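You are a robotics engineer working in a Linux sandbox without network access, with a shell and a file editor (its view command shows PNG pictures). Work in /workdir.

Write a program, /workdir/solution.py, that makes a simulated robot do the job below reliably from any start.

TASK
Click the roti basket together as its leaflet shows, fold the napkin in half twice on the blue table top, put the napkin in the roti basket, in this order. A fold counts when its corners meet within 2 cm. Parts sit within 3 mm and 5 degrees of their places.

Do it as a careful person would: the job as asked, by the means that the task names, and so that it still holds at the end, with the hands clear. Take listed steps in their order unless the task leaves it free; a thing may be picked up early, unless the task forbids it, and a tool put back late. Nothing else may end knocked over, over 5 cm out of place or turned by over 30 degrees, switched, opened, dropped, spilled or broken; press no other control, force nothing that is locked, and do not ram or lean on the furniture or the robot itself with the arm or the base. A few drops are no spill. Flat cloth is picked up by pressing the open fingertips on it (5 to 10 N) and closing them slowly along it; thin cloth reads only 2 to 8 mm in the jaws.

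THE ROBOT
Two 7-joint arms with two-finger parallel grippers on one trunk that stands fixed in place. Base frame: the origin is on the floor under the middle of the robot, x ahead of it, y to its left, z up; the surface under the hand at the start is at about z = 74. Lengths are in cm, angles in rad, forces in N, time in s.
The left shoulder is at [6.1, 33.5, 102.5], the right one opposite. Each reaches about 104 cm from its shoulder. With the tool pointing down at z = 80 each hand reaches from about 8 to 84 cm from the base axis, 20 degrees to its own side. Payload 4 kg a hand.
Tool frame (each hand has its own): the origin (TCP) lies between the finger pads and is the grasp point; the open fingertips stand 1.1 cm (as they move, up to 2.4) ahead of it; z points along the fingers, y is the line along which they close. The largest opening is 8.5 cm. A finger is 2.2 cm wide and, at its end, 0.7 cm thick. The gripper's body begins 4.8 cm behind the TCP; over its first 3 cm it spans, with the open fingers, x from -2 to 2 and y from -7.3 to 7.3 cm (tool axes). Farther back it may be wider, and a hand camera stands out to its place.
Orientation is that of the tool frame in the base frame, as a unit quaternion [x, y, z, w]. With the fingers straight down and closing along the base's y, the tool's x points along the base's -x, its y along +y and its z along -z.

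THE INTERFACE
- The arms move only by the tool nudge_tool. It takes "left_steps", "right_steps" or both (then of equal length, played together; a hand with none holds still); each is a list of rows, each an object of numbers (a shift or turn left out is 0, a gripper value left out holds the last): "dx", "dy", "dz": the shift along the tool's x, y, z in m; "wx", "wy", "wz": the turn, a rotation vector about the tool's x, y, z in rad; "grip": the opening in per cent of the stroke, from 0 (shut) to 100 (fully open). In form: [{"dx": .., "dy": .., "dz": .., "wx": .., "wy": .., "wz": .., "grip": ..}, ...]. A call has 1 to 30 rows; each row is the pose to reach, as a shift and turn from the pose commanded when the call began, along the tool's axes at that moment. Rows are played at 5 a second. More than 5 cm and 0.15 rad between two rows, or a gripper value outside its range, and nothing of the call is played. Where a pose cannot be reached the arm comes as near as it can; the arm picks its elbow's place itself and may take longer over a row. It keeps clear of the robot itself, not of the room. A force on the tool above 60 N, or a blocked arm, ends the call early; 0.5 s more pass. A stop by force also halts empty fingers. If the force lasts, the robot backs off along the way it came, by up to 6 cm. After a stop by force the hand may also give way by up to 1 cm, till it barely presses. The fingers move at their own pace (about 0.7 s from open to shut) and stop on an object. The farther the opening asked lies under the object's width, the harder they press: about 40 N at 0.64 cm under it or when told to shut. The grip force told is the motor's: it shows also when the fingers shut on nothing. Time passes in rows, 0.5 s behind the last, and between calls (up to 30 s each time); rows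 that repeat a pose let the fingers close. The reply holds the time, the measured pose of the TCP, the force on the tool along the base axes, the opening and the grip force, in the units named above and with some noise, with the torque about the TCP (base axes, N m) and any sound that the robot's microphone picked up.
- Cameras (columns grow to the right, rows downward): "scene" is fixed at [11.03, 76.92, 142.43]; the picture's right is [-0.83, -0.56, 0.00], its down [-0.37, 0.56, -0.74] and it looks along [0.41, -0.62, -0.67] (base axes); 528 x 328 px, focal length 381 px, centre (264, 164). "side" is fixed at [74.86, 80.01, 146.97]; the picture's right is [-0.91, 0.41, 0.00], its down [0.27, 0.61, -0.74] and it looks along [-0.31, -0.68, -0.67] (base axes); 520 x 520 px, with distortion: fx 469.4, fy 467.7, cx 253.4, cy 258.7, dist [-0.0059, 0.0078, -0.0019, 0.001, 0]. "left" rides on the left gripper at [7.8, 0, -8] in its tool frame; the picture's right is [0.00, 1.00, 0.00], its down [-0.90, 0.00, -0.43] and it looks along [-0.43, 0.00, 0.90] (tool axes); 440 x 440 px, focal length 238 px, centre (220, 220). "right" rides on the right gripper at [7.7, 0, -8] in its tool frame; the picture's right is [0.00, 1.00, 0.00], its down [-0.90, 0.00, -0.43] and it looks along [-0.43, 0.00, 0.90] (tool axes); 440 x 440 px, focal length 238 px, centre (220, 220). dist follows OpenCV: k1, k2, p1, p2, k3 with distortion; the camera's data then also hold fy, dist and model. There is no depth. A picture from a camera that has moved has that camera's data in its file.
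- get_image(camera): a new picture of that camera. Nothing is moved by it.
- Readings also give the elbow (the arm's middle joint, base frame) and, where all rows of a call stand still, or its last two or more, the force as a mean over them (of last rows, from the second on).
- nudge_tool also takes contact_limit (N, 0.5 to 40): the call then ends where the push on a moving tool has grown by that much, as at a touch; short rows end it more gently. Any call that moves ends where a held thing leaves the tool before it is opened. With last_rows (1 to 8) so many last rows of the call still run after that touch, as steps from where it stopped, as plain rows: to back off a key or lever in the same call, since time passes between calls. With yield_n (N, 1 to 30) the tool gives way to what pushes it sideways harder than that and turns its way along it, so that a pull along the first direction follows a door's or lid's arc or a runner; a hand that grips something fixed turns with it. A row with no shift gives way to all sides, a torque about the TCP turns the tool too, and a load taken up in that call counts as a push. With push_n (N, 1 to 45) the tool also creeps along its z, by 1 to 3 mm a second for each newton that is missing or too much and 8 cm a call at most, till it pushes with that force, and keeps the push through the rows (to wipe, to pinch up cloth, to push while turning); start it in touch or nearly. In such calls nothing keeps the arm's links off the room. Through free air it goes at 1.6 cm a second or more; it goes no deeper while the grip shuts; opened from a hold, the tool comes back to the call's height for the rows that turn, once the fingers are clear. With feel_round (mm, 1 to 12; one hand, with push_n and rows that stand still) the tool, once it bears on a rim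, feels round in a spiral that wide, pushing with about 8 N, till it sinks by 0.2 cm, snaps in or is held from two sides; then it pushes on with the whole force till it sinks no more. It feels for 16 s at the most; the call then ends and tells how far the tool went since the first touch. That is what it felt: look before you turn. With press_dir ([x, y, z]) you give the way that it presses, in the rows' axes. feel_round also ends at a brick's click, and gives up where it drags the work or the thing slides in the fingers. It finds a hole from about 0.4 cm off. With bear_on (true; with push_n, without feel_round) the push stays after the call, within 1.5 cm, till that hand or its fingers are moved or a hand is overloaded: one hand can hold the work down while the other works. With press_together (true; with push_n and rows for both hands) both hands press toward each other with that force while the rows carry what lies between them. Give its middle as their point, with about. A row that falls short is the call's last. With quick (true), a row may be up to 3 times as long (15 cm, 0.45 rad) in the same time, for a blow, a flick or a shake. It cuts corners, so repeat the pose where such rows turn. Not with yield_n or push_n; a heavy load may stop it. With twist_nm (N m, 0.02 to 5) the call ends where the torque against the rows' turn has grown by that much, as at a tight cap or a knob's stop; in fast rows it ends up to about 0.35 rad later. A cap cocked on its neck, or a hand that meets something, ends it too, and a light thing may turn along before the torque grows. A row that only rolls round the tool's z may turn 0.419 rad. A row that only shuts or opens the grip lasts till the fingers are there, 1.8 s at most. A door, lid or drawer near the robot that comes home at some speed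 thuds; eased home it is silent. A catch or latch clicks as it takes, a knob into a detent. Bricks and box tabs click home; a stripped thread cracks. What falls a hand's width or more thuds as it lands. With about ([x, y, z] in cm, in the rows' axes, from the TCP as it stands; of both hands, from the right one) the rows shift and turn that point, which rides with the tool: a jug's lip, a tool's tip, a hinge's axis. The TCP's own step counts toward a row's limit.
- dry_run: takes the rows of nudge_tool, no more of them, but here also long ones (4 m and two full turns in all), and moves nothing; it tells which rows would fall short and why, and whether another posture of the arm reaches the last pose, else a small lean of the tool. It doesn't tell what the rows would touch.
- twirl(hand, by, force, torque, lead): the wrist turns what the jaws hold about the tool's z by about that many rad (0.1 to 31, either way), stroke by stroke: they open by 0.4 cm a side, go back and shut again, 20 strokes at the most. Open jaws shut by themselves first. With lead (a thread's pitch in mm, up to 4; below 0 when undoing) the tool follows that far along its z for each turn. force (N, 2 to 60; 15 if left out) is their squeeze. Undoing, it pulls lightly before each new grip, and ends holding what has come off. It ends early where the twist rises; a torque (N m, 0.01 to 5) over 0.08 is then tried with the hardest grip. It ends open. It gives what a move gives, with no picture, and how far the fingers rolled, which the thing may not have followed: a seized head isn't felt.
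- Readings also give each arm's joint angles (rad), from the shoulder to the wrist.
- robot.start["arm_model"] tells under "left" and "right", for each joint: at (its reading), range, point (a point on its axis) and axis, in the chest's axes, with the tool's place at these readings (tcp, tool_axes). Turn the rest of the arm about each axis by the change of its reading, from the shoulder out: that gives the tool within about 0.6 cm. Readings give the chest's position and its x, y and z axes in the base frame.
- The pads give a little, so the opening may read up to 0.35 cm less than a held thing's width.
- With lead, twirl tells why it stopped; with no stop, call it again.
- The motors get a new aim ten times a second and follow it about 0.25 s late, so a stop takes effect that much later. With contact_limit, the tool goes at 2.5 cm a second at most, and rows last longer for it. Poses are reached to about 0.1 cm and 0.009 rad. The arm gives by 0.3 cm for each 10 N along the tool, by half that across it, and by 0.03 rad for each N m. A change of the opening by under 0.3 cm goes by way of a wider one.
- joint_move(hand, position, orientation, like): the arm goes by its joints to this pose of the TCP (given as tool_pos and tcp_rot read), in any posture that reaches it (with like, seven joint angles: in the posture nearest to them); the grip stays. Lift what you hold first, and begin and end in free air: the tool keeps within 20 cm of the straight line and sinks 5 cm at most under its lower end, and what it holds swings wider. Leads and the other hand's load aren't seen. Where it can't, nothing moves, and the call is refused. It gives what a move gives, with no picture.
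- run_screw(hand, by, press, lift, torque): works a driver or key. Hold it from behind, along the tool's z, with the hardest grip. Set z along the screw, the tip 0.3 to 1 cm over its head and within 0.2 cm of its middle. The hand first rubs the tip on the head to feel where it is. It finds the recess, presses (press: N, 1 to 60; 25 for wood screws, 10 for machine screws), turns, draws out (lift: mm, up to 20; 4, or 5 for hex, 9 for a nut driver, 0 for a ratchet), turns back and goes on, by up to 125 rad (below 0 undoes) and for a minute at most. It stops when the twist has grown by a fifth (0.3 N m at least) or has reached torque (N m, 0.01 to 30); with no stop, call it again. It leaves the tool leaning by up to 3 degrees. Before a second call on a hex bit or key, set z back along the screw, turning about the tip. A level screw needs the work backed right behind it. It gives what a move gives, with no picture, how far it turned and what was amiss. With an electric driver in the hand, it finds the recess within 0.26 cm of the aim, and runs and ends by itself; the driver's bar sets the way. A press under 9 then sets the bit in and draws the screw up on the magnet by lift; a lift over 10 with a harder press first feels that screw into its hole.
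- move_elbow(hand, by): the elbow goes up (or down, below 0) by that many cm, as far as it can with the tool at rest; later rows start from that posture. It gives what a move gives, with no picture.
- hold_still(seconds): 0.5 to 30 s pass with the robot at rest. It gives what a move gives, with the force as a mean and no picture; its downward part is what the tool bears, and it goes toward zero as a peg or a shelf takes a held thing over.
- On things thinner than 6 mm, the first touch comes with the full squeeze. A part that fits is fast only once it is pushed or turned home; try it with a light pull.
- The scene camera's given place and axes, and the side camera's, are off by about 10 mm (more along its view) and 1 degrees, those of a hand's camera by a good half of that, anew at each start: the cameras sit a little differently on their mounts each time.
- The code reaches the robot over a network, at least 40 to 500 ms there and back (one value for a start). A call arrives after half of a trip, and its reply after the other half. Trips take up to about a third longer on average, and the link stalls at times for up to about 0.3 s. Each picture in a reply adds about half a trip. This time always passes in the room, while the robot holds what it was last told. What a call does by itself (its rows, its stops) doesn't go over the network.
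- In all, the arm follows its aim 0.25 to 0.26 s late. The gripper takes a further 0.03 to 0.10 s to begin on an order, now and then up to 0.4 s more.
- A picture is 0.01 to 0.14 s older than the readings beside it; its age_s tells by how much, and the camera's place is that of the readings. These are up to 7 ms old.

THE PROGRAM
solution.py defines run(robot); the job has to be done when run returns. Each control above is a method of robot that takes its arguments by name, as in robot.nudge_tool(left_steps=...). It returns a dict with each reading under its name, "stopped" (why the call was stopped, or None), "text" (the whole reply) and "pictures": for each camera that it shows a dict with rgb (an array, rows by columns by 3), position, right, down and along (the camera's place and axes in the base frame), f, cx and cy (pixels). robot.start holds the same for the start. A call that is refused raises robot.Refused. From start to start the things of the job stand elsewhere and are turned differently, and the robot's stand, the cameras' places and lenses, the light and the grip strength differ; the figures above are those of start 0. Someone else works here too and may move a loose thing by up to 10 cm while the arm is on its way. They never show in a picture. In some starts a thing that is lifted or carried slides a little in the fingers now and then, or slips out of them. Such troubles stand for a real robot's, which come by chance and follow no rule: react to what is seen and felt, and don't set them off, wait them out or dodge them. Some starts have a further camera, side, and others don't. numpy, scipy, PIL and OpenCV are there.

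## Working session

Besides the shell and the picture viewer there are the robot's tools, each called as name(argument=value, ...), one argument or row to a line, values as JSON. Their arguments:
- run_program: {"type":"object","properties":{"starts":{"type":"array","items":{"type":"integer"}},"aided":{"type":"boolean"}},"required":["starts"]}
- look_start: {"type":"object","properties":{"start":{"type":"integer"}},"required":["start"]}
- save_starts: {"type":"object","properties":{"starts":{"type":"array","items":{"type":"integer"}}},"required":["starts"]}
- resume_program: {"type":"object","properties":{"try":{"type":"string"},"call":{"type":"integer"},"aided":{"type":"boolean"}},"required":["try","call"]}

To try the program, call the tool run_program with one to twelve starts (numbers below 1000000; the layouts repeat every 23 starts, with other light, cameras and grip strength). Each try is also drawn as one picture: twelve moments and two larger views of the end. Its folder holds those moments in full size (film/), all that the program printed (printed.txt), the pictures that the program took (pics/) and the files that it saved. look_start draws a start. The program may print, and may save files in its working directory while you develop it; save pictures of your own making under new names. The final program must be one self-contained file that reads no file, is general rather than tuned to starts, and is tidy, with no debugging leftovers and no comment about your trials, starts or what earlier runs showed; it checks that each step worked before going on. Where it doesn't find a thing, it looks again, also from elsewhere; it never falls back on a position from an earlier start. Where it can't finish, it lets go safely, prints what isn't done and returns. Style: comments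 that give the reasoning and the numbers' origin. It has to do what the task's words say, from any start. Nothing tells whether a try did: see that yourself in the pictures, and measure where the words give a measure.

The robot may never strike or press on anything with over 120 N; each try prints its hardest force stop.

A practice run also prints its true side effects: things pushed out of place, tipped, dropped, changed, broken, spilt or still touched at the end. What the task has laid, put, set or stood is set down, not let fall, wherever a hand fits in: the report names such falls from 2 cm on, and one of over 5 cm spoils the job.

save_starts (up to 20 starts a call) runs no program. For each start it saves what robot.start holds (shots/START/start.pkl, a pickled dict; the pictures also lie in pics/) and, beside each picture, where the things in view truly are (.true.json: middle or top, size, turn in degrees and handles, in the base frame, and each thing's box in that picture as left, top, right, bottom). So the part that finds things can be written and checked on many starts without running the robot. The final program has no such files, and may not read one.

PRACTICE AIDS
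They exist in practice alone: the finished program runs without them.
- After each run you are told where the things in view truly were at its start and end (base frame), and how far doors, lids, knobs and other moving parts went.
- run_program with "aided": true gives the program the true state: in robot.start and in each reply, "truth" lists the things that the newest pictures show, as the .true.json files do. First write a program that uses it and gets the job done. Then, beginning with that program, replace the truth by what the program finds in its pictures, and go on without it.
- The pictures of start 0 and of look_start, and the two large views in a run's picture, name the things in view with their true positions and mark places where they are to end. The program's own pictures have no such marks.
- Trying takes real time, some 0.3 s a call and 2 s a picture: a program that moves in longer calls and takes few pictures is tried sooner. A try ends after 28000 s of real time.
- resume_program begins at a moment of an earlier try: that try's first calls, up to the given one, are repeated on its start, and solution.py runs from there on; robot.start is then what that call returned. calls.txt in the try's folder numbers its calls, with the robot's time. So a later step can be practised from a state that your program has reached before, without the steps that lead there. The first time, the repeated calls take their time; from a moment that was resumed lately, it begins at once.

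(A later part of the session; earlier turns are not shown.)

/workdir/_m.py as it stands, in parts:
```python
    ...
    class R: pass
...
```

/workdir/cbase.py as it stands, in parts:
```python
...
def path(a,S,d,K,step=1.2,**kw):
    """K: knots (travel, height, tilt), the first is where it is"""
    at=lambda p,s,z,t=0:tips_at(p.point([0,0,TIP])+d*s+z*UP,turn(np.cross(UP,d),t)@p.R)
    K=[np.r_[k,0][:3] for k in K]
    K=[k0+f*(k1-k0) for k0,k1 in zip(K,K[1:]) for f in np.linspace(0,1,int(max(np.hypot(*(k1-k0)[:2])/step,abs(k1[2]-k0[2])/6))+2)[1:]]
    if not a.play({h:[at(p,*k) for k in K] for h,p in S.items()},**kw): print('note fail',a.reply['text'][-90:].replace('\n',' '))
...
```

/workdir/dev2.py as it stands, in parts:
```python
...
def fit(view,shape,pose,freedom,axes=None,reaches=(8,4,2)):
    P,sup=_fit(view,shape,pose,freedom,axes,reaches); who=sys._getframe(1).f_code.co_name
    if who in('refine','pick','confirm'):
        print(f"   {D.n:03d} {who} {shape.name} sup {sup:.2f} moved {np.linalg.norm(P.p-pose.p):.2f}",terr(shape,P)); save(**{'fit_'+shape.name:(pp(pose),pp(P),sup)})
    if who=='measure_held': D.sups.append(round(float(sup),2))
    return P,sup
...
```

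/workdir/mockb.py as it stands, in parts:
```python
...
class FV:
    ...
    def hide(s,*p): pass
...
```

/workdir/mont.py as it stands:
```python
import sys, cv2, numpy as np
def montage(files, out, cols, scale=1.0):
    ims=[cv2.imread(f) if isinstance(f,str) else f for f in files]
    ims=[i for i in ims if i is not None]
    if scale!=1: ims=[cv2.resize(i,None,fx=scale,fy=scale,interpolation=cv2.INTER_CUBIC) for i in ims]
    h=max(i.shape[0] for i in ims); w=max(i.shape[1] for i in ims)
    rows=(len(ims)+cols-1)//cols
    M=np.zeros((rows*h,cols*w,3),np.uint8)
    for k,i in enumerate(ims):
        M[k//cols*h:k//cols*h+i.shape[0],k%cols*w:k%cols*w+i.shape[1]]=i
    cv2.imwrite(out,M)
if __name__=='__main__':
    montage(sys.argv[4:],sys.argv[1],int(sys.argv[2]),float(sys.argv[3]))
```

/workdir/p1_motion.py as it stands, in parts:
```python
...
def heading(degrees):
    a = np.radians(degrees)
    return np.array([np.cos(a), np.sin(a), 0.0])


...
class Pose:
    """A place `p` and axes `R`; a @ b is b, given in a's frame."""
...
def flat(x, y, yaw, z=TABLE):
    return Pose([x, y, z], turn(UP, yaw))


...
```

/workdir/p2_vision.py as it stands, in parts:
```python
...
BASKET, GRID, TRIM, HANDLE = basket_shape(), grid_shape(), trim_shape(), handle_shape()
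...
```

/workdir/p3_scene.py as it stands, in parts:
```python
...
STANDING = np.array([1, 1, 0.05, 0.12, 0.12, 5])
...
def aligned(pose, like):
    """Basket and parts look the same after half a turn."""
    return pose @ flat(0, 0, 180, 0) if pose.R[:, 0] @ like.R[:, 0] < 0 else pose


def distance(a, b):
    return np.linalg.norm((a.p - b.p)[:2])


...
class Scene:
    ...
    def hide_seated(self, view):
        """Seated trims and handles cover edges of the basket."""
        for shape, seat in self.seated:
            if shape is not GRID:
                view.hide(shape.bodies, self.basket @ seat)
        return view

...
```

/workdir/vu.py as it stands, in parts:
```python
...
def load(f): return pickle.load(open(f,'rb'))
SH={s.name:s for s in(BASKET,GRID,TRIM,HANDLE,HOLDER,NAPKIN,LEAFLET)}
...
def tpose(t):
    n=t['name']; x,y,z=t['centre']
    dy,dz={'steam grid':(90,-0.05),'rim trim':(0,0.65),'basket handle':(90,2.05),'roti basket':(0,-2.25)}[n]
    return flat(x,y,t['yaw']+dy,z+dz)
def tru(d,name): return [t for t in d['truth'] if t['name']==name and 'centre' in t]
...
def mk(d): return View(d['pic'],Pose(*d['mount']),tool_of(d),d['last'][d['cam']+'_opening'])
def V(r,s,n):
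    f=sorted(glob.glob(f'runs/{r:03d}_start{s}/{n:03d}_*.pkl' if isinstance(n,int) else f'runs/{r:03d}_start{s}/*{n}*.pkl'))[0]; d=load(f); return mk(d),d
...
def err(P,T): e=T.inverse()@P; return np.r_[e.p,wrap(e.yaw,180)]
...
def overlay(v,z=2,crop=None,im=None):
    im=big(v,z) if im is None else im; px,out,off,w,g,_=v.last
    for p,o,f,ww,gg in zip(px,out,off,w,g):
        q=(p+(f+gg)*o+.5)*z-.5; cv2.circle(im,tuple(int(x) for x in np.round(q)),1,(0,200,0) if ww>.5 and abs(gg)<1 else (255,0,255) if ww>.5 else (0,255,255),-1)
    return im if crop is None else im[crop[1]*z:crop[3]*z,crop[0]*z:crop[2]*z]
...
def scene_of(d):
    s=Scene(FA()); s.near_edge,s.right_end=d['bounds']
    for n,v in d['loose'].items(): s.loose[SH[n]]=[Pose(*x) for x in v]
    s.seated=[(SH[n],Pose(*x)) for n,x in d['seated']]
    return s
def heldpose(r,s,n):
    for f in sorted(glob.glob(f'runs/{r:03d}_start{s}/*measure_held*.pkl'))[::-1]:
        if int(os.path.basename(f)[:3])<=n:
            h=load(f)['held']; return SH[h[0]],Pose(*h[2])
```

```bash
cd /workdir && ./L 047 7 | sed -n '1,110p'
```

```text
#### 7
   003 sight napkin [(0.81, [54.2, -3.6], 87), (0.53, [92.3, -2.7], 81)]
mount left [-0.42  0.53 -2.07 -0.25  0.5   0.31] 39.9
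mount right [ 0.32 -0.55  1.56  0.02  0.59 -0.17] 60.2
   014 sight leaflet [(0.72, [77.6, 1.9], 84), (0.55, [79.1, 1.6], 78)]
   014 sight basket [(1.79, [56.0, -37.9], 95)]
   014 sight napkin [(0.98, [54.2, -5.3], 87)]
   014 sight holder
   014 sight grid
   014 sight trim [(1.99, [39.7, -29.9], 89), (1.92, [87.5, -26.8], 160)]
   015 sight leaflet [(0.84, [78.0, 3.0], 84), (0.56, [79.5, 2.7], 81)]
   015 sight basket
   015 sight napkin [(0.94, [54.3, -5.7], 87)]
   015 sight holder [(0.96, [67.9, 30.2], 0)]
   015 sight grid [(1.4, [48.1, 43.7], 132), (1.43, [48.1, 22.0], 30)]
   015 sight trim
== grid   right t 78 cost  0.53 at [48.1 22. ]   30 lean x 10 y  6 cam   30->   5 to [ 56.5 -42.9  75.2]    5 
   016 refine grid sup 0.97 moved 0.01 err [0.09 0.05 0.04] -0.4 tilt 0.1/0
   017 refine grid sup 0.97 moved 0.03 err [0.08 0.07 0.07] -0.4 tilt 0.1/0
   018 pick grid sup 0.95 moved 0.02 err [ 0.09  0.05 -0.03] 0.5 tilt 0.1/0
   grip 0.41 22.0
    ! r 102.9 [49.3  11.38 84.65] F [1.1, -1.1, 0.6] S 8 (right hand): the held thing left the tool; the commanded pose is now the
it slipped out of the fingers; looking again
   019 sight basket [(1.79, [56.2, -37.8], 95)]
   019 sight grid
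   020 sight basket
   020 sight grid [(1.37, [48.2, 22.0], 29), (1.29, [48.1, 43.7], 132)]
== grid   right t 123 cost  0.53 at [48.2 22. ]   29 lean x 10 y  6 cam   29->   5 to [ 56.7 -42.9  75.2]    5 
   021 refine grid sup 0.98 moved 0.02 err [0.16 0.1  0.03] 0.4 tilt 0.1/0
   022 refine grid sup 0.97 moved 0.02 err [0.16 0.12 0.07] 0.4 tilt 0.1/0
   023 pick grid sup 0.95 moved 0.22 err [ 0.09  0.03 -0.04] -0.4 tilt 0.1/0
   grip 0.41 22.5
   024 held [0.94, 0.95, 0.85, 0.95, 0.95, 0.95] change [-0.    0.   -0.25 -0.08  0.29 -0.03] err [ 0.09  0.15 -0.02] -0.1 tilt 0.4/0
   024 refine basket sup 0.87 moved 0.17 err [-0.08  0.11  0.01] 0.0 tilt 0.1/0
   025 refine basket sup 0.78 moved 0.03 err [-0.08  0.1   0.02] 0.0 tilt 0.1/0
    ! r 161.3 [ 56.05 -43.15  78.28] F [-0.4, -0.2, 0.6] S 7 (right hand):  by as much as was asked; the commanded pose now lies on th
RES grid #0 OK short 0.06 F [-0.4, -0.2, 0.6] true [-0.04  0.03  0.1 ] 0 tilt 0
== grid   left  t 164 cost  0.76 at [48.1 43.7]  -48 lean x  0 y -0 cam  -48->   0 to [48.5 18.  74.8]    0 STOP
   027 refine grid sup 0.96 moved 0.00 err [-0.03  0.08  0.05] 0.6 tilt 0.0/0
   028 refine grid sup 0.97 moved 0.06 err [0.02 0.05 0.06] 0.5 tilt 0.1/0
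   029 pick grid sup 0.97 moved 0.05 err [-0.05  0.01  0.09] 0.6 tilt 0.1/0
   grip 0.38 22.6
    ! l 184.2 [48.44 20.87 84.6 ] F [0.1, -1.1, 0.1] S 11 (left hand): the held thing left the tool; the commanded pose is now the
it slipped out of the fingers; looking again
   030 sight basket [(1.67, [56.1, -38.1], 95)]
   030 sight grid
   031 sight basket
   031 sight grid [(1.43, [48.5, 22.7], 172)]
== grid   right t 200 cost  0.79 at [48.5 22.7]  172 lean x 12 y -2 cam  172->   5 to [ 55.7 -33.   75.2]    5 
   032 refine grid sup 0.95 moved 0.02 err [-0.08 -0.07  0.03] 0.5 tilt 0.1/0
   033 refine grid sup 0.96 moved 0.04 err [-0.04 -0.08  0.05] 0.6 tilt 0.0/0
   034 pick grid sup 0.95 moved 0.13 err [-0.01 -0.09  0.06] -0.1 tilt 0.0/0
   grip 0.38 22.4
   035 held [0.85, 0.85, 0.72, 0.86, 0.85, 0.85] change [ 0.    0.    0.   -0.02  0.01  0.07] err [ 0.08  0.13 -0.02] 0.2 tilt 0.1/0
   035 refine basket sup 0.82 moved 0.09 err [-0.06  0.09  0.08] 0.2 tilt 0.1/0
   036 refine basket sup 0.85 moved 0.04 err [-0.08  0.08  0.08] 0.3 tilt 0.1/0
    ! r 241.7 [ 56.2  -32.76  78.3 ] F [0.1, 1.0, 0.2] S 7 (right hand):  by as much as was asked; the commanded pose now lies on th
RES grid #0 NO short 0.23 F [0.1, 1.0, 0.2] true [ 0.04 -0.03  0.  ] 0 tilt 0
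   038 held [0.88, 0.89, 0.89, 0.79, 0.89, 0.87, 0.89] change [-0.    0.01 -0.24  0.14  0.11 -0.06] err [ 0.02  0.13 -0.01] -0.3 tilt 0.1/0
   038 refine basket sup 0.83 moved 0.13 err [-0.07  0.16  0.08] 0.4 tilt 0.0/0
   039 refine basket sup 0.86 moved 0.05 err [-0.03  0.19  0.07] 0.5 tilt 0.1/0
    ! r 257.6 [ 56.28 -32.93  78.29] F [0.2, -0.2, 0.6] S 7 (right hand):  by as much as was asked; the commanded pose now lies on th
RES grid #1 OK short -0.02 F [0.2, -0.2, 0.6] true [-0.06 -0.03  0.  ] 0 tilt 0
== trim   right t 260 cost  0.10 at [ 39.7 -29.9]   89 lean x -0 y -0 cam   89->  95 to [ 46.2 -39.1  79. ]   95 
   041 refine trim sup 1.00 moved 0.01 err [-0.13  0.01  0.06] -0.2 tilt 0.0/0
   042 refine trim sup 1.00 moved 0.03 err [-0.11 -0.    0.05] -0.2 tilt 0.0/0
   043 pick trim sup 0.97 moved 0.04 err [-0.12  0.03 -0.06] -0.2 tilt 0.0/0
   grip 1.21 25.6
   044 held [0.98, 0.98, 0.73, 0.71, 0.98, 0.72] change [-0.   -0.   -0.01  0.05  0.06  0.05] err [-0.14  0.03  0.04] 0.5 tilt 0.4/0
   044 refine basket sup 0.57 moved 0.18 err [ 0.26  0.07 -0.1 ] 0.5 tilt 0.2/0
   045 confirm basket sup 0.26 moved 0.07 err [ 0.28  0.   -0.11] 0.4 tilt 0.2/0
    ! r 281.3 [ 46.06 -39.26  80.26] F [-0.1, 0.0, -0.7] S 11 (right hand):  by as much as was asked; the commanded pose now lies on t
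    ! r 283.1 [ 46.11 -39.28  80.25] F [-0.9, -0.7, 1.6] S 4 (right hand):  by as much as was asked; the commanded pose now lies on th
RES trim #0 NO short 0.06 F [0.0, 0.2, 1.0] true [ 0.51 -0.05 -0.1 ] 0 tilt 0
   047 held [0.98, 0.98, 0.99, 0.72, 0.72, 0.99, 0.73] change [-0.    0.   -0.    0.05  0.02  0.06] err [-0.1   0.   -0.06] 0.5 tilt 0.7/1
   047 refine basket sup 0.56 moved 0.18 err [ 0.3   0.09 -0.1 ] 0.5 tilt 0.2/0
   048 confirm basket sup 0.33 moved 0.01 err [ 0.3  0.1 -0.1] 0.7 tilt 0.2/0
    ! r 291.8 [ 46.06 -39.31  80.28] F [-0.7, 0.4, 0.9] S 11 (right hand):  by as much as was asked; the commanded pose now lies on t
RES trim #1 NO short -0.01 F [-2.7, 0.7, 10.6] true [ 0.52  0.05 -0.1 ] 0 tilt 0
   050 held [0.97, 0.97, 0.97, 0.72, 0.7, 0.97, 0.68] change [ 0.   -0.   -0.    0.04  0.06  0.02] err [-0.12  0.03 -0.01] 0.5 tilt 0.6/0
   050 refine basket sup 0.56 moved 0.17 err [ 0.29  0.06 -0.1 ] -0.3 tilt 0.2/0
   051 confirm basket sup 0.31 moved 0.01 err [ 0.3   0.06 -0.1 ] -0.4 tilt 0.1/0
    ! r 301.9 [ 46.14 -39.3   80.27] F [0.1, -0.5, 0.8] S 11 (right hand):  by as much as was asked; the commanded pose now lies on t
RES trim #2 NO short 0.03 F [-3.6, 0.1, 13.2] true [ 0.35  0.04 -0.1 ] 0 tilt 0
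   053 held [0.95, 0.94, 0.94, 0.72, 0.7, 0.96, 0.7] change [-0.    0.    0.01 -0.1   0.    0.02] err [-0.11  0.02 -0.05] 0.5 tilt 0.7/1
   053 refine basket sup 0.60 moved 0.19 err [ 0.29  0.03 -0.12] -0.2 tilt 0.2/0
   054 confirm basket sup 0.28 moved 0.04 err [ 0.32 -0.01 -0.11] -0.3 tilt 0.2/0
    ! r 312.1 [ 46.2  -39.38  80.24] F [-0.3, 1.0, 1.1] S 11 (right hand):  by as much as was asked; the commanded pose now lies on t
RES trim #3 NO short 0.04 F [-3.2, 0.3, 12.7] true [ 0.45  0.03 -0.1 ] 0 tilt 0
   056 held [0.95, 0.96, 0.98, 0.72, 0.7, 0.98, 0.71] change [ 0.    0.   -0.01  0.04  0.    0.02] err [-0.09  0.04 -0.07] 0.0 tilt 0.6/0
   056 refine basket sup 0.56 moved 0.15 err [ 0.32  0.03 -0.1 ] -0.3 tilt 0.2/0
   057 confirm basket sup 0.32 moved 0.03 err [ 0.32  0.02 -0.12] -0.1 tilt 0.1/0
RES trim #4 NO short 0.01 F [-2.7, 1.1, 13.9] true [ 0.45  0.03 -0.1 ] 0 tilt 0
   059 held [0.98, 0.95, 0.98, 0.73, 0.71, 0.98, 0.73] change [ 0.    0.    0.   -0.03  0.   -0.04] err [-0.12  0.08  0.01] 0.5 tilt 0.1/0
   059 refine basket sup 0.55 moved 0.15 err [ 0.32  0.07 -0.09] -0.2 tilt 0.1/0
   060 confirm basket sup 0.40 moved 0.07 err [ 0.29  0.13 -0.08] 0.4 tilt 0.1/0
    ! r 331.0 [ 46.32 -39.37  81.14] F [0.3, 0.5, 0.4] S 7 (right hand):  by as much as was asked; the commanded pose now lies on th
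    ! r 335.8 [ 46.09 -39.33  80.24] F [-0.5, -0.2, 0.8] S 4 (right hand): it sank and bears again, or is held from two sides; the com
RES trim #5 NO short -0.01 F [-2.4, 1.0, 12.3] true [ 0.55  0.02 -0.1 ] 0 tilt 0
   062 held [0.93, 0.95, 0.98, 0.72, 0.71, 0.94, 0.71] change [ 0.   -0.    0.01  0.04  0.31  0.01] err [-0.13  0.08 -0.05] 0.5 tilt 0.4/0
   062 refine basket sup 0.55 moved 0.25 err [ 0.35  0.13 -0.11] -0.3 tilt 0.2/0
   063 confirm basket sup 0.35 moved 0.02 err [ 0.33  0.13 -0.11] -0.2 tilt 0.1/0
    ! r 345.8 [ 46.22 -39.39  80.24] F [0.6, -0.2, -0.3] S 11 (right hand):  by as much as was asked; the commanded pose now lies on t
RES trim #6 NO short 0.03 F [-3.1, -0.5, 12.7] true [ 0.47 -0.   -0.1 ] 0 tilt 0
   065 held [0.97, 0.97, 0.95, 0.72, 0.7, 0.98, 0.72] change [ 0.   -0.   -0.01  0.04  0.01 -0.08] err [-0.06  0.03 -0.05] -0.1 tilt 0.4/0
   065 refine basket sup 0.59 moved 0.17 err [ 0.31  0.02 -0.12] -0.1 tilt 0.2/0
   066 confirm basket sup 0.29 moved 0.02 err [ 0.32  0.01 -0.13] -0.2 tilt 0.1/0
    ! r 355.8 [ 46.15 -39.37  80.25] F [0.4, 0.1, 0.4] S 11 (right hand):  by as much as was asked; the commanded pose now lies on t
RES trim #7 NO short 0.02 F [-2.3, 0.1, 12.6] true [ 0.48  0.1  -0.1 ] 0 tilt 0
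         ~~^^
```

```bash
cd /workdir && cat vu.py; ls runs/047_start8 | head -100 | tr '\n' ' '; ls runs | sed 's/_start.*//' | uniq -c | tail -14; du -sh runs
```

```text
# offline prelude for pkl files of dev2.py
import itertools,glob,pickle,sys,time,os
for f in('p1_motion.py','p2_vision.py','p3_scene.py','p4_basket.py'): exec(open(f).read())
np.set_printoptions(precision=2,suppress=True,linewidth=200)
from mont import montage
def load(f): return pickle.load(open(f,'rb'))
SH={s.name:s for s in(BASKET,GRID,TRIM,HANDLE,HOLDER,NAPKIN,LEAFLET)}
NAME={'basket':'roti basket','grid':'steam grid','trim':'rim trim','handle':'basket handle'}
def tpose(t):
    n=t['name']; x,y,z=t['centre']
    dy,dz={'steam grid':(90,-0.05),'rim trim':(0,0.65),'basket handle':(90,2.05),'roti basket':(0,-2.25)}[n]
    return flat(x,y,t['yaw']+dy,z+dz)
def tru(d,name): return [t for t in d['truth'] if t['name']==name and 'centre' in t]
def tool_of(d): h=d['cam']; return Pose(d['last'][h+'_tool_pos'],Rotation.from_quat(d['last'][h+'_tcp_rot']).as_matrix())
def mk(d): return View(d['pic'],Pose(*d['mount']),tool_of(d),d['last'][d['cam']+'_opening'])
def V(r,s,n):
    f=sorted(glob.glob(f'runs/{r:03d}_start{s}/{n:03d}_*.pkl' if isinstance(n,int) else f'runs/{r:03d}_start{s}/*{n}*.pkl'))[0]; d=load(f); return mk(d),d
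def nums(P): return np.r_[P.p,np.degrees(Rotation.from_matrix(P.R).as_rotvec())]
def err(P,T): e=T.inverse()@P; return np.r_[e.p,wrap(e.yaw,180)]
def big(v,z=2): return cv2.resize(v.rgb[...,::-1].astype(np.uint8),None,fx=z,fy=z,interpolation=cv2.INTER_CUBIC)
def overlay(v,z=2,crop=None,im=None):
    im=big(v,z) if im is None else im; px,out,off,w,g,_=v.last
    for p,o,f,ww,gg in zip(px,out,off,w,g):
        q=(p+(f+gg)*o+.5)*z-.5; cv2.circle(im,tuple(int(x) for x in np.round(q)),1,(0,200,0) if ww>.5 and abs(gg)<1 else (255,0,255) if ww>.5 else (0,255,255),-1)
    return im if crop is None else im[crop[1]*z:crop[3]*z,crop[0]*z:crop[2]*z]
class FA:
    pass
def scene_of(d):
    s=Scene(FA()); s.near_edge,s.right_end=d['bounds']
    for n,v in d['loose'].items(): s.loose[SH[n]]=[Pose(*x) for x in v]
    s.seated=[(SH[n],Pose(*x)) for n,x in d['seated']]
    return s
def heldpose(r,s,n):
    for f in sorted(glob.glob(f'runs/{r:03d}_start{s}/*measure_held*.pkl'))[::-1]:
        if int(os.path.basename(f)[:3])<=n:
            h=load(f)['held']; return SH[h[0]],Pose(*h[2])
001_first_look_l.pkl 001_first_look_l.png 002_first_look_r.pkl 002_first_look_r.png 003_survey_r.pkl 003_survey_r.png 004_calibrate_l.pkl 004_calibrate_l.png 005_calibrate_l.pkl 005_calibrate_l.png 006_calibrate_l.pkl 006_calibrate_l.png 007_calibrate_l.pkl 007_calibrate_l.png 008_calibrate_l.pkl 008_calibrate_l.png 009_calibrate_r.pkl 009_calibrate_r.png 010_calibrate_r.pkl 010_calibrate_r.png 011_calibrate_r.pkl 011_calibrate_r.png 012_calibrate_r.pkl 012_calibrate_r.png 013_calibrate_r.pkl 013_calibrate_r.png 014_survey_r.pkl 014_survey_r.png 015_survey_l.pkl 015_survey_l.png 016_approach_r.pkl 016_approach_r.png 017_approach_r.pkl 017_approach_r.png 018_pick_r.pkl 018_pick_r.png 019_insert_r.pkl 019_insert_r.png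 020_insert_r.pkl 020_insert_r.png 021_in_r.pkl 021_in_r.png 022_approach_l.pkl 022_approach_l.png 023_approach_l.pkl 023_approach_l.png 024_pick_l.pkl 024_pick_l.png 025_approach_r.pkl 025_approach_r.png 026_approach_r.pkl 026_approach_r.png 027_pick_r.pkl 027_pick_r.png 028_insert_r.pkl 028_insert_r.png 029_insert_r.pkl 029_insert_r.png 030_in_r.pkl 030_in_r.png 031_approach_r.pkl 031_approach_r.png 032_approach_r.pkl 032_approach_r.png 033_pick_r.pkl 033_pick_r.png 034_insert_r.pkl 034_insert_r.png 035_insert_r.pkl 035_insert_r.png 036_in_r.pkl 036_in_r.png 037_insert_r.pkl 037_insert_r.png 038_insert_r.pkl 038_insert_r.png 039_in_r.pkl 039_in_r.png 040_insert_r.pkl 040_insert_r.png 041_insert_r.pkl 041_insert_r.png 042_in_r.pkl 042_in_r.png 043_insert_r.pkl 043_insert_r.png 044_insert_r.pkl 044_insert_r.png 045_in_r.pkl 045_in_r.png 046_insert_r.pkl 046_insert_r.png 047_insert_r.pkl 047_insert_r.png 048_in_r.pkl 048_in_r.png 049_insert_r.pkl 049_insert_r.png 050_insert_r.pkl 050_insert_r.png      12 034
      2 035
     12 036
     12 037
     12 038
     12 039
      6 040
     12 041
     12 042
      1 043
      1 044
      1 045
      1 046
     12 047
9.9G	runs
```

```bash
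cd /workdir && cat mont.py; cat > t40.py <<'E'
from vu import *
ims=[]
for r,s,n in((47,8,34),(47,7,44)):
    v,d=V(r,s,n); sc=scene_of(d); sh,h=heldpose(r,s,n); sc.hide_seated(v).hide(sh.bodies,v.camera@h)
    b=sc.basket; P,sup=fit(v,BASKET,flat(*b.p[:2],b.yaw),STANDING); T=aligned(tpose(tru(d,'roti basket')[0]),P)
    print(err(b,T),err(P,T),sup); ims.append(overlay(v))
cv2.imwrite('v.png',np.hstack(ims))
E
python t40.py; df -h /workdir | tail -1
```

```text
import sys, cv2, numpy as np
def montage(files, out, cols, scale=1.0):
    ims=[cv2.imread(f) if isinstance(f,str) else f for f in files]
    ims=[i for i in ims if i is not None]
    if scale!=1: ims=[cv2.resize(i,None,fx=scale,fy=scale,interpolation=cv2.INTER_CUBIC) for i in ims]
    h=max(i.shape[0] for i in ims); w=max(i.shape[1] for i in ims)
    rows=(len(ims)+cols-1)//cols
    M=np.zeros((rows*h,cols*w,3),np.uint8)
    for k,i in enumerate(ims):
        M[k//cols*h:k//cols*h+i.shape[0],k%cols*w:k%cols*w+i.shape[1]]=i
    cv2.imwrite(out,M)
if __name__=='__main__':
    montage(sys.argv[4:],sys.argv[1],int(sys.argv[2]),float(sys.argv[3]))
/dev/vda        252G   12G   70G  15% /Traceback (most recent call last):
  File "/workdir/t40.py", line 4, in <module>
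    v,d=V(r,s,n); sc=scene_of(d); sh,h=heldpose(r,s,n); sc.hide_seated(v).hide(sh.bodies,v.camera@h)
                                  ^^^^
TypeError: cannot unpack non-iterable NoneType object
```

View /workdir/v.png

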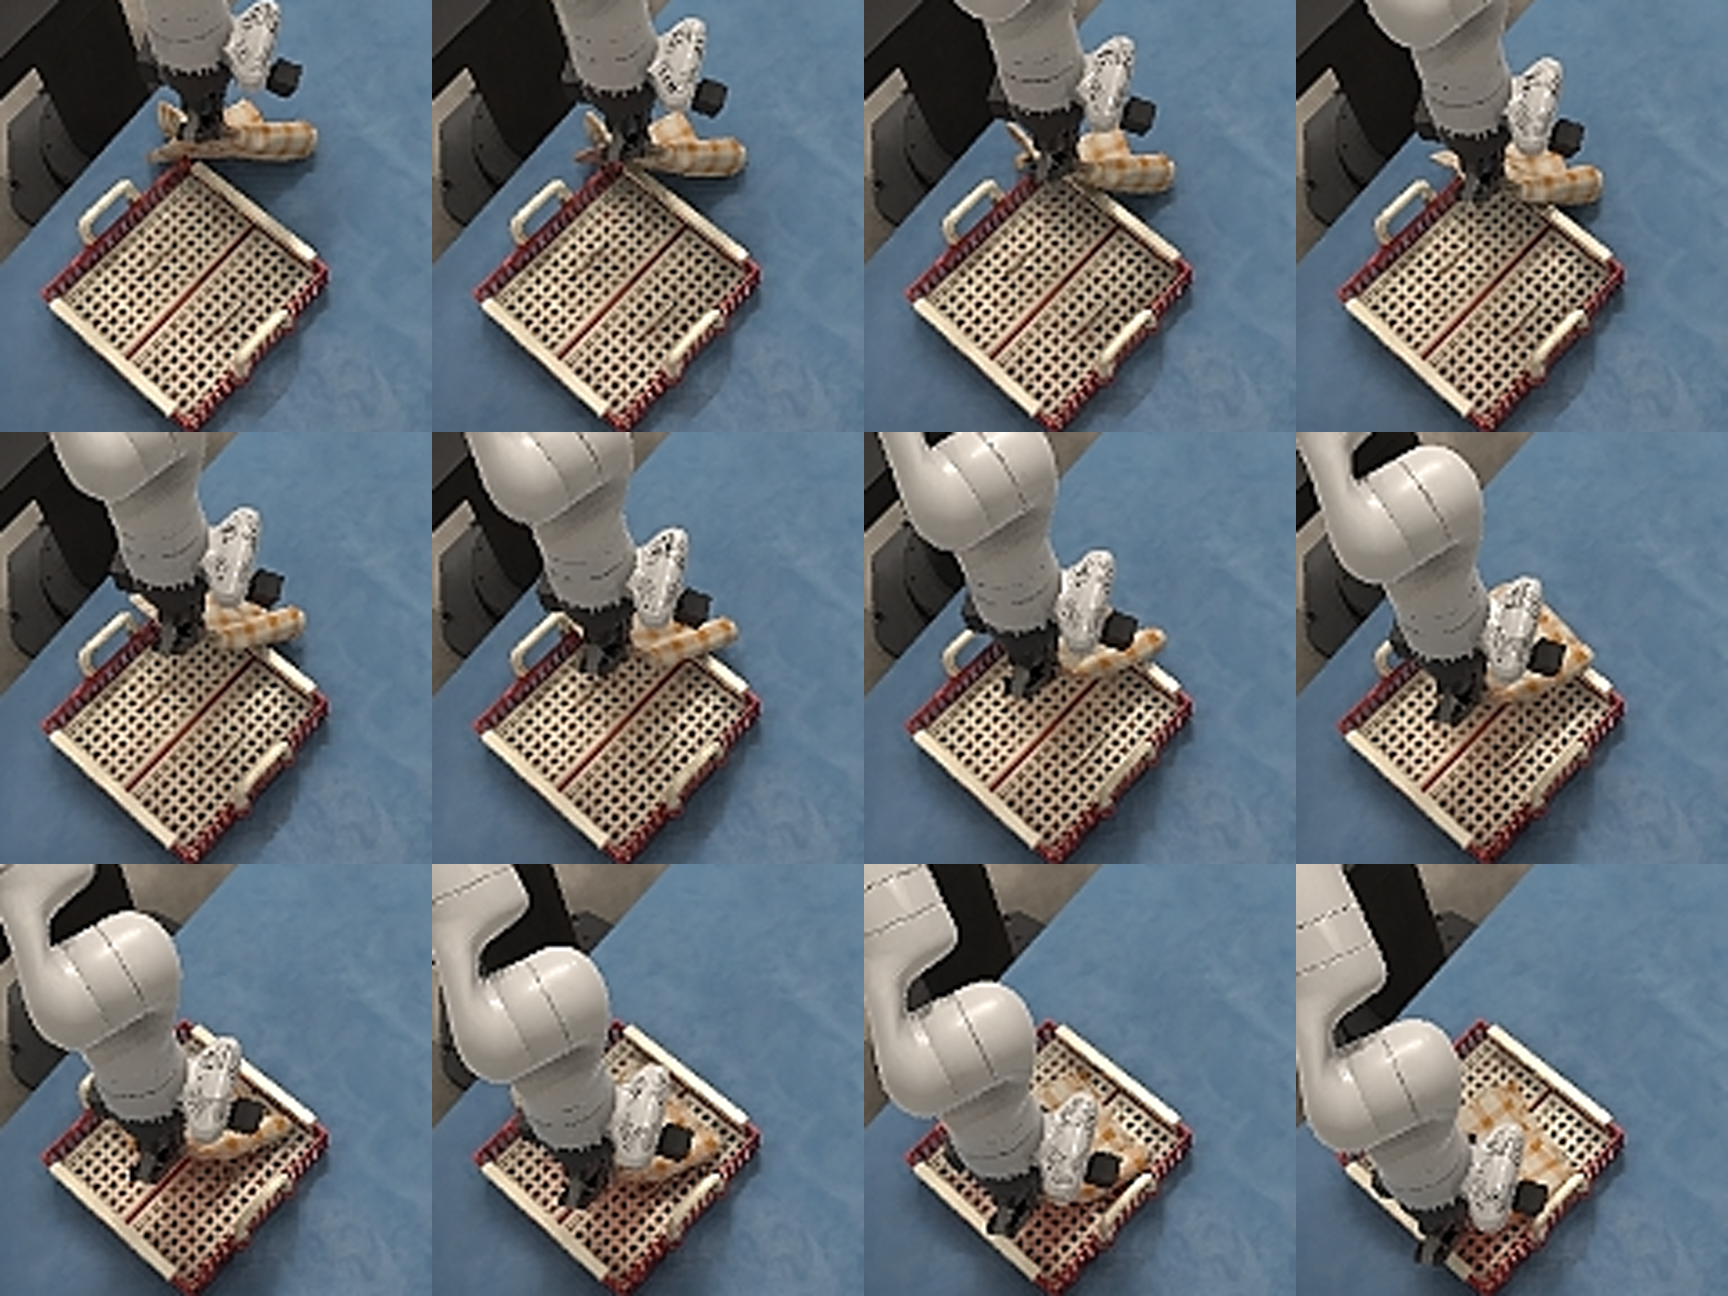

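```bash
cd /workdir && sed -i 's/\*measure_held\*\.pkl/*_insert_*.pkl/; s/if int(os.path.basename(f)\[:3\])<=n:/if int(os.path.basename(f)[:3])<=n and "held" in load(f):/' vu.py && python t40.py
```

```text
[-0.28  0.07 -0.04  0.05] [-0.26  0.14 -0.08 -0.56] 0.6315294
[-0.16 -0.07  0.07  0.49] [-0.26 -0.07 -0.1   0.51] 0.56531537
```

View /workdir/v.png

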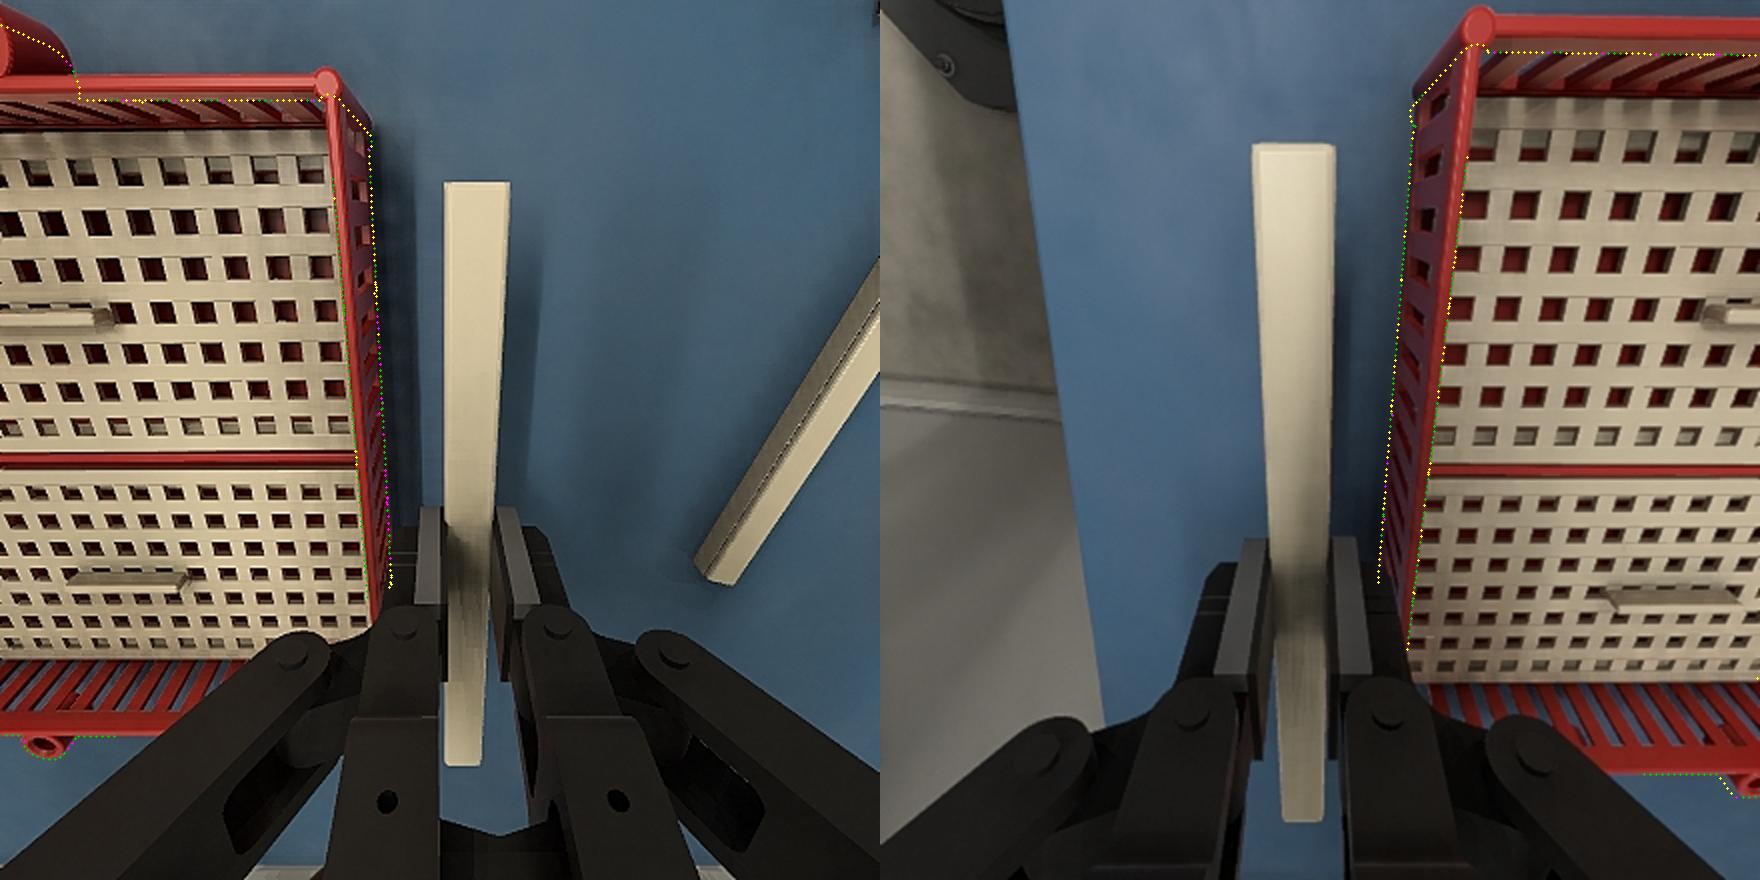

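```bash
cd /workdir && cat > t41.py <<'E'
from vu import *
rng=np.random.default_rng(0); R={}
fs=[f for f in sorted(glob.glob('runs/047_start*/*_insert_*.pkl')+glob.glob('runs/038_start*/*_insert_*.pkl'))]
n=0
for f in fs:
    d=load(f)
    if 'held' not in d or not tru(d,'roti basket'): continue
    if ('047_start7/' in f or '047_start8/' in f) and 46<int(os.path.basename(f)[:3])<60: continue
    sh,h=SH[d['held'][0]],Pose(*d['held'][2]); v=mk(d); sc=scene_of(d); sc.hide_seated(v).hide(sh.bodies,v.camera@h)
    T=aligned(tpose(tru(d,'roti basket')[0]),sc.basket); ref,s0=fit(v,BASKET,T,STANDING)
    for k in range(2):
        a=rng.uniform(0,360); b=flat(*(ref.p+rng.uniform(.2,.7)*heading(a))[:2],ref.yaw+rng.normal()*0.7)
        for name,re in(('8',(8,4,2)),('16',(16,8,4,2)),('24',(24,12,6,3,2)),('2x',None)):
            if re: P,s=fit(v,BASKET,b,STANDING,reaches=re)
            else:
                P,s=fit(v,BASKET,b,STANDING,reaches=(20,10,5)); P,s=fit(v,BASKET,flat(*P.p[:2],P.yaw),STANDING)
            R.setdefault((sh.name,name),[]).append((distance(P,ref),s,s0,f))
for k,v in sorted(R.items()):
    e=np.array([x[0] for x in v]); print(k,len(e),'>0.1:',(e>.1).sum(),'>0.2:',(e>.2).sum(),'med',np.median(e).round(3),'s0 min',np.percentile([x[2] for x in v],[0,10,50]).round(2))
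    if k[1]=='2x': print('   ',[(x[3][5:26],round(x[0],2),round(float(x[1]),2),round(float(x[2]),2)) for x in v if x[0]>.1][:8])
E
time python t41.py
```

```text
('grid', '16') 102 >0.1: 8 >0.2: 6 med 0.005 s0 min [0.33 0.62 0.82]
('grid', '24') 102 >0.1: 8 >0.2: 3 med 0.006 s0 min [0.33 0.62 0.82]
('grid', '2x') 102 >0.1: 5 >0.2: 2 med 0.005 s0 min [0.33 0.62 0.82]
    [('038_start1/030_insert', np.float64(0.14), 0.71, 0.8), ('038_start20/028_inser', np.float64(0.56), 0.59, 0.67), ('047_start12/028_inser', np.float64(0.11), 0.73, 0.72), ('047_start12/028_inser', np.float64(0.11), 0.72, 0.72), ('047_start7/035_insert', np.float64(0.41), 0.43, 0.83)]
('grid', '8') 102 >0.1: 20 >0.2: 14 med 0.008 s0 min [0.33 0.62 0.82]
('handle', '16') 94 >0.1: 2 >0.2: 2 med 0.017 s0 min [0.5  0.66 0.84]
('handle', '24') 94 >0.1: 4 >0.2: 3 med 0.02 s0 min [0.5  0.66 0.84]
('handle', '2x') 94 >0.1: 2 >0.2: 2 med 0.018 s0 min [0.5  0.66 0.84]
    [('038_start1/051_insert', np.float64(0.36), 0.59, 0.68), ('038_start1/051_insert', np.float64(0.35), 0.57, 0.68)]
('handle', '8') 94 >0.1: 7 >0.2: 7 med 0.02 s0 min [0.5  0.66 0.84]
('trim', '16') 142 >0.1: 46 >0.2: 43 med 0.015 s0 min [0.35 0.5  0.69]
('trim', '24') 142 >0.1: 44 >0.2: 43 med 0.016 s0 min [0.35 0.5  0.69]
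('trim', '2x') 142 >0.1: 45 >0.2: 43 med 0.016 s0 min [0.35 0.5  0.69]
    [('038_start1/036_insert', np.float64(0.38), 0.5, 0.75), ('038_start11/035_inser', np.float64(0.57), 0.51, 0.78), ('038_start11/035_inser', np.float64(0.51), 0.53, 0.78), ('038_start14/038_inser', np.float64(0.49), 0.4, 0.62), ('038_start15/042_inser', np.float64(0.56), 0.56, 0.51), ('038_start15/042_inser', np.float64(0.58), 0.3, 0.51), ('038_start15/051_inser', np.float64(0.6), 0.38, 0.83), ('038_start15/051_inser', np.float64(0.62), 0.52, 0.83)]
('trim', '8') 142 >0.1: 65 >0.2: 57 med 0.035 s0 min [0.35 0.5  0.69]
real	2m2.040s
user	1m53.235s
sys	0m0.558s
```

```bash
cd /workdir && for s in 20 16 11; do ./L 047 $s | grep -n -B7 -A3 'looking again' | cut -c1-150 | head -64; done
```

```text
37-   028 held [0.9, 0.89, 0.75, 0.9, 0.9, 0.9] change [-0.    0.    0.01  0.01 -0.01  0.08] err [-0.1   0.08  0.04] -0.4 tilt 0.2/0
38-   028 refine basket sup 0.69 moved 0.24 err [-0.08 -0.12  0.04] -0.1 tilt 0.2/0
39-   029 refine basket sup 0.80 moved 0.05 err [-0.06 -0.16  0.08] 0.2 tilt 0.2/0
40-    ! r 183.0 [ 46.95 -41.47  77.83] F [-0.1, 0.1, 0.7] S 7 (right hand):  by as much as was asked; the commanded pose now lies on th
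41-RES grid #0 OK short 0.01 F [-0.1, 0.1, 0.7] true [0.2  0.09 0.  ] 0 tilt 0
42-== trim   right t 186 cost  0.33 at [ 34.7 -16.4]   13 lean x-10 y -2 cam   13-> -83 to [ 36.1 -37.4  79. ]  -83 
43-   031 refine trim sup 0.60 moved 0.37 err [-0.1   0.07  0.06] 0.2 tilt 0.0/0
44:a trim is not where it was; looking again
45-   032 sight basket [(1.33, [46.2, -36.3], 97)]
46-   032 sight trim [(1.8, [71.0, -29.6], 99), (1.82, [34.4, -16.1], 13)]
47-== trim   right t 194 cost  0.33 at [ 34.4 -16.1]   13 lean x-10 y -2 cam   13-> -83 to [ 36.2 -37.6  79. ]  -83 
48-   033 refine trim sup 0.64 moved 0.15 err [-0.07  0.08  0.06] 0.2 tilt 0.0/0
49:a trim is not where it was; looking again
50-   034 sight basket [(1.39, [46.2, -36.3], 97)]
51-   034 sight trim [(1.77, [71.0, -29.6], 99), (1.85, [34.4, -16.1], 13)]
52-== trim   right t 204 cost  0.33 at [ 34.4 -16.1]   13 lean x-10 y -2 cam   13-> -83 to [ 36.2 -37.6  79. ]  -83 
53-   035 refine trim sup 0.63 moved 0.15 err [-0.09  0.1   0.06] 0.2 tilt 0.0/0
54:a trim is not where it was; looking again
55-   036 sight basket [(1.42, [46.2, -36.3], 97)]
56-   036 sight trim [(1.86, [71.0, -29.6], 99), (1.83, [34.4, -16.1], 13)]
57-== trim   right t 214 cost  0.33 at [ 34.4 -16.1]   13 lean x-10 y -2 cam   13-> -83 to [ 36.2 -37.6  79. ]  -83 
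58-   037 refine trim sup 0.67 moved 0.01 err [-0.11  0.06  0.06] 0.2 tilt 0.0/0
59:a trim is not where it was; looking again
60-   038 sight basket [(1.42, [46.2, -36.3], 97)]
61-   038 sight trim [(1.83, [71.0, -29.6], 99), (1.84, [34.4, -16.1], 13)]
62-== trim   right t 225 cost  0.33 at [ 34.4 -16.1]   13 lean x-10 y -2 cam   13-> -83 to [ 36.2 -37.6  79. ]  -83 
43-   029 refine basket sup 0.87 moved 0.34 err [ 0.11 -0.01  0.08] -0.0 tilt 0.0/0
44-   030 refine basket sup 0.95 moved 0.08 err [0.14 0.02 0.12] -0.1 tilt 0.1/0
45-    ! r 192.0 [ 55.99 -40.21  78.01] F [-0.9, -0.2, 0.5] S 6 (right hand):  by as much as was asked; the commanded pose now lies on th
46-RES grid #0 OK short -0.05 F [-0.9, -0.2, 0.5] true [ 0.   -0.15  0.1 ] 0 tilt 0
47-== trim   right t 195 cost  1.06 at [ 42.6 -43.5]   86 lean x 10 y  9 cam  -92-> -90 to [ 41.5 -52.   75.3]   90 STOP
48-   032 refine trim sup 0.87 moved 0.02 err [-0.19  0.02  0.07] -0.6 tilt 0.1/0
49-   033 refine trim sup 0.00 moved 0.00 err [-4.89 -3.89  0.05] 4.4 tilt 0.0/0
50:a trim is not where it was; looking again
51-   034 sight basket [(1.35, [56.0, -35.2], 90)]
52-   034 sight trim [(1.97, [39.4, -38.2], 82), (1.94, [85.1, -36.5], 156)]
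53-== trim   right t 210 cost  0.13 at [ 39.4 -38.2]   82 lean x -0 y  0 cam   82->  90 to [ 45.8 -35.2  79. ]   90 
28-   020 held [0.96, 0.95, 0.83, 0.87, 0.95, 0.95] change [-0.    0.    0.    0.05  0.01  0.  ] err [ 0.01 -0.04 -0.01] -0.1 tilt 0.4/0
29-   020 refine basket sup 0.96 moved 0.08 err [0.04 0.02 0.06] 0.4 tilt 0.1/0
30-   021 refine basket sup 0.97 moved 0.02 err [0.04 0.02 0.06] 0.4 tilt 0.1/0
31-RES grid #0 OK short -0.07 F [-1.0, 1.0, 1.4] true [ 0.   -0.15  0.1 ] 0 tilt 0
32-== grid   left  t 149 cost  0.35 at [47.5 34.1]   13 lean x  0 y -0 cam   13->   0 to [49.  14.  74.8]    0 STOP
33-   023 refine grid sup 0.96 moved 0.00 err [ 0.04 -0.13  0.05] 0.0 tilt 0.0/0
34-   024 refine grid sup 0.08 moved 0.10 err [-0.62 -7.74  0.06] -0.0 tilt 0.0/0
35:a grid is not where it was; looking again
36-   025 sight basket [(1.86, [56.5, -42.5], 91)]
37-   025 sight grid
38-   026 sight basket
```

```bash
cd /workdir && cat > t42.py <<'E'
from vu import *
ims=[]
v,d=V(47,20,33); P=Pose(*d['fit_trim'][0]); P,s=fit(v,TRIM,P,STANDING); print(s); ims.append(overlay(v))
for r,s,n in((38,15,42),(38,14,38),(38,1,51)):
    v,d=V(r,s,n); sc=scene_of(d); sh,h=heldpose(r,s,n); sc.hide_seated(v).hide(sh.bodies,v.camera@h)
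    T=aligned(tpose(tru(d,'roti basket')[0]),sc.basket); P,sup=fit(v,BASKET,T,STANDING)
    print(err(sc.basket,T),err(P,T),sup); ims.append(overlay(v))
montage(ims,'v.png',2,0.85)
E
python t42.py
```

```text
0.64203626
[-0.47 -0.05  0.03 -0.52] [ 0.06  0.1  -0.02 -0.69] 0.5067356
[-0.09 -0.04  0.03 -0.25] [ 0.05  0.06  0.03 -0.05] 0.61679155
[-0.01  0.09  0.09  0.45] [ 0.04  0.2  -0.02  0.2 ] 0.6786963
```

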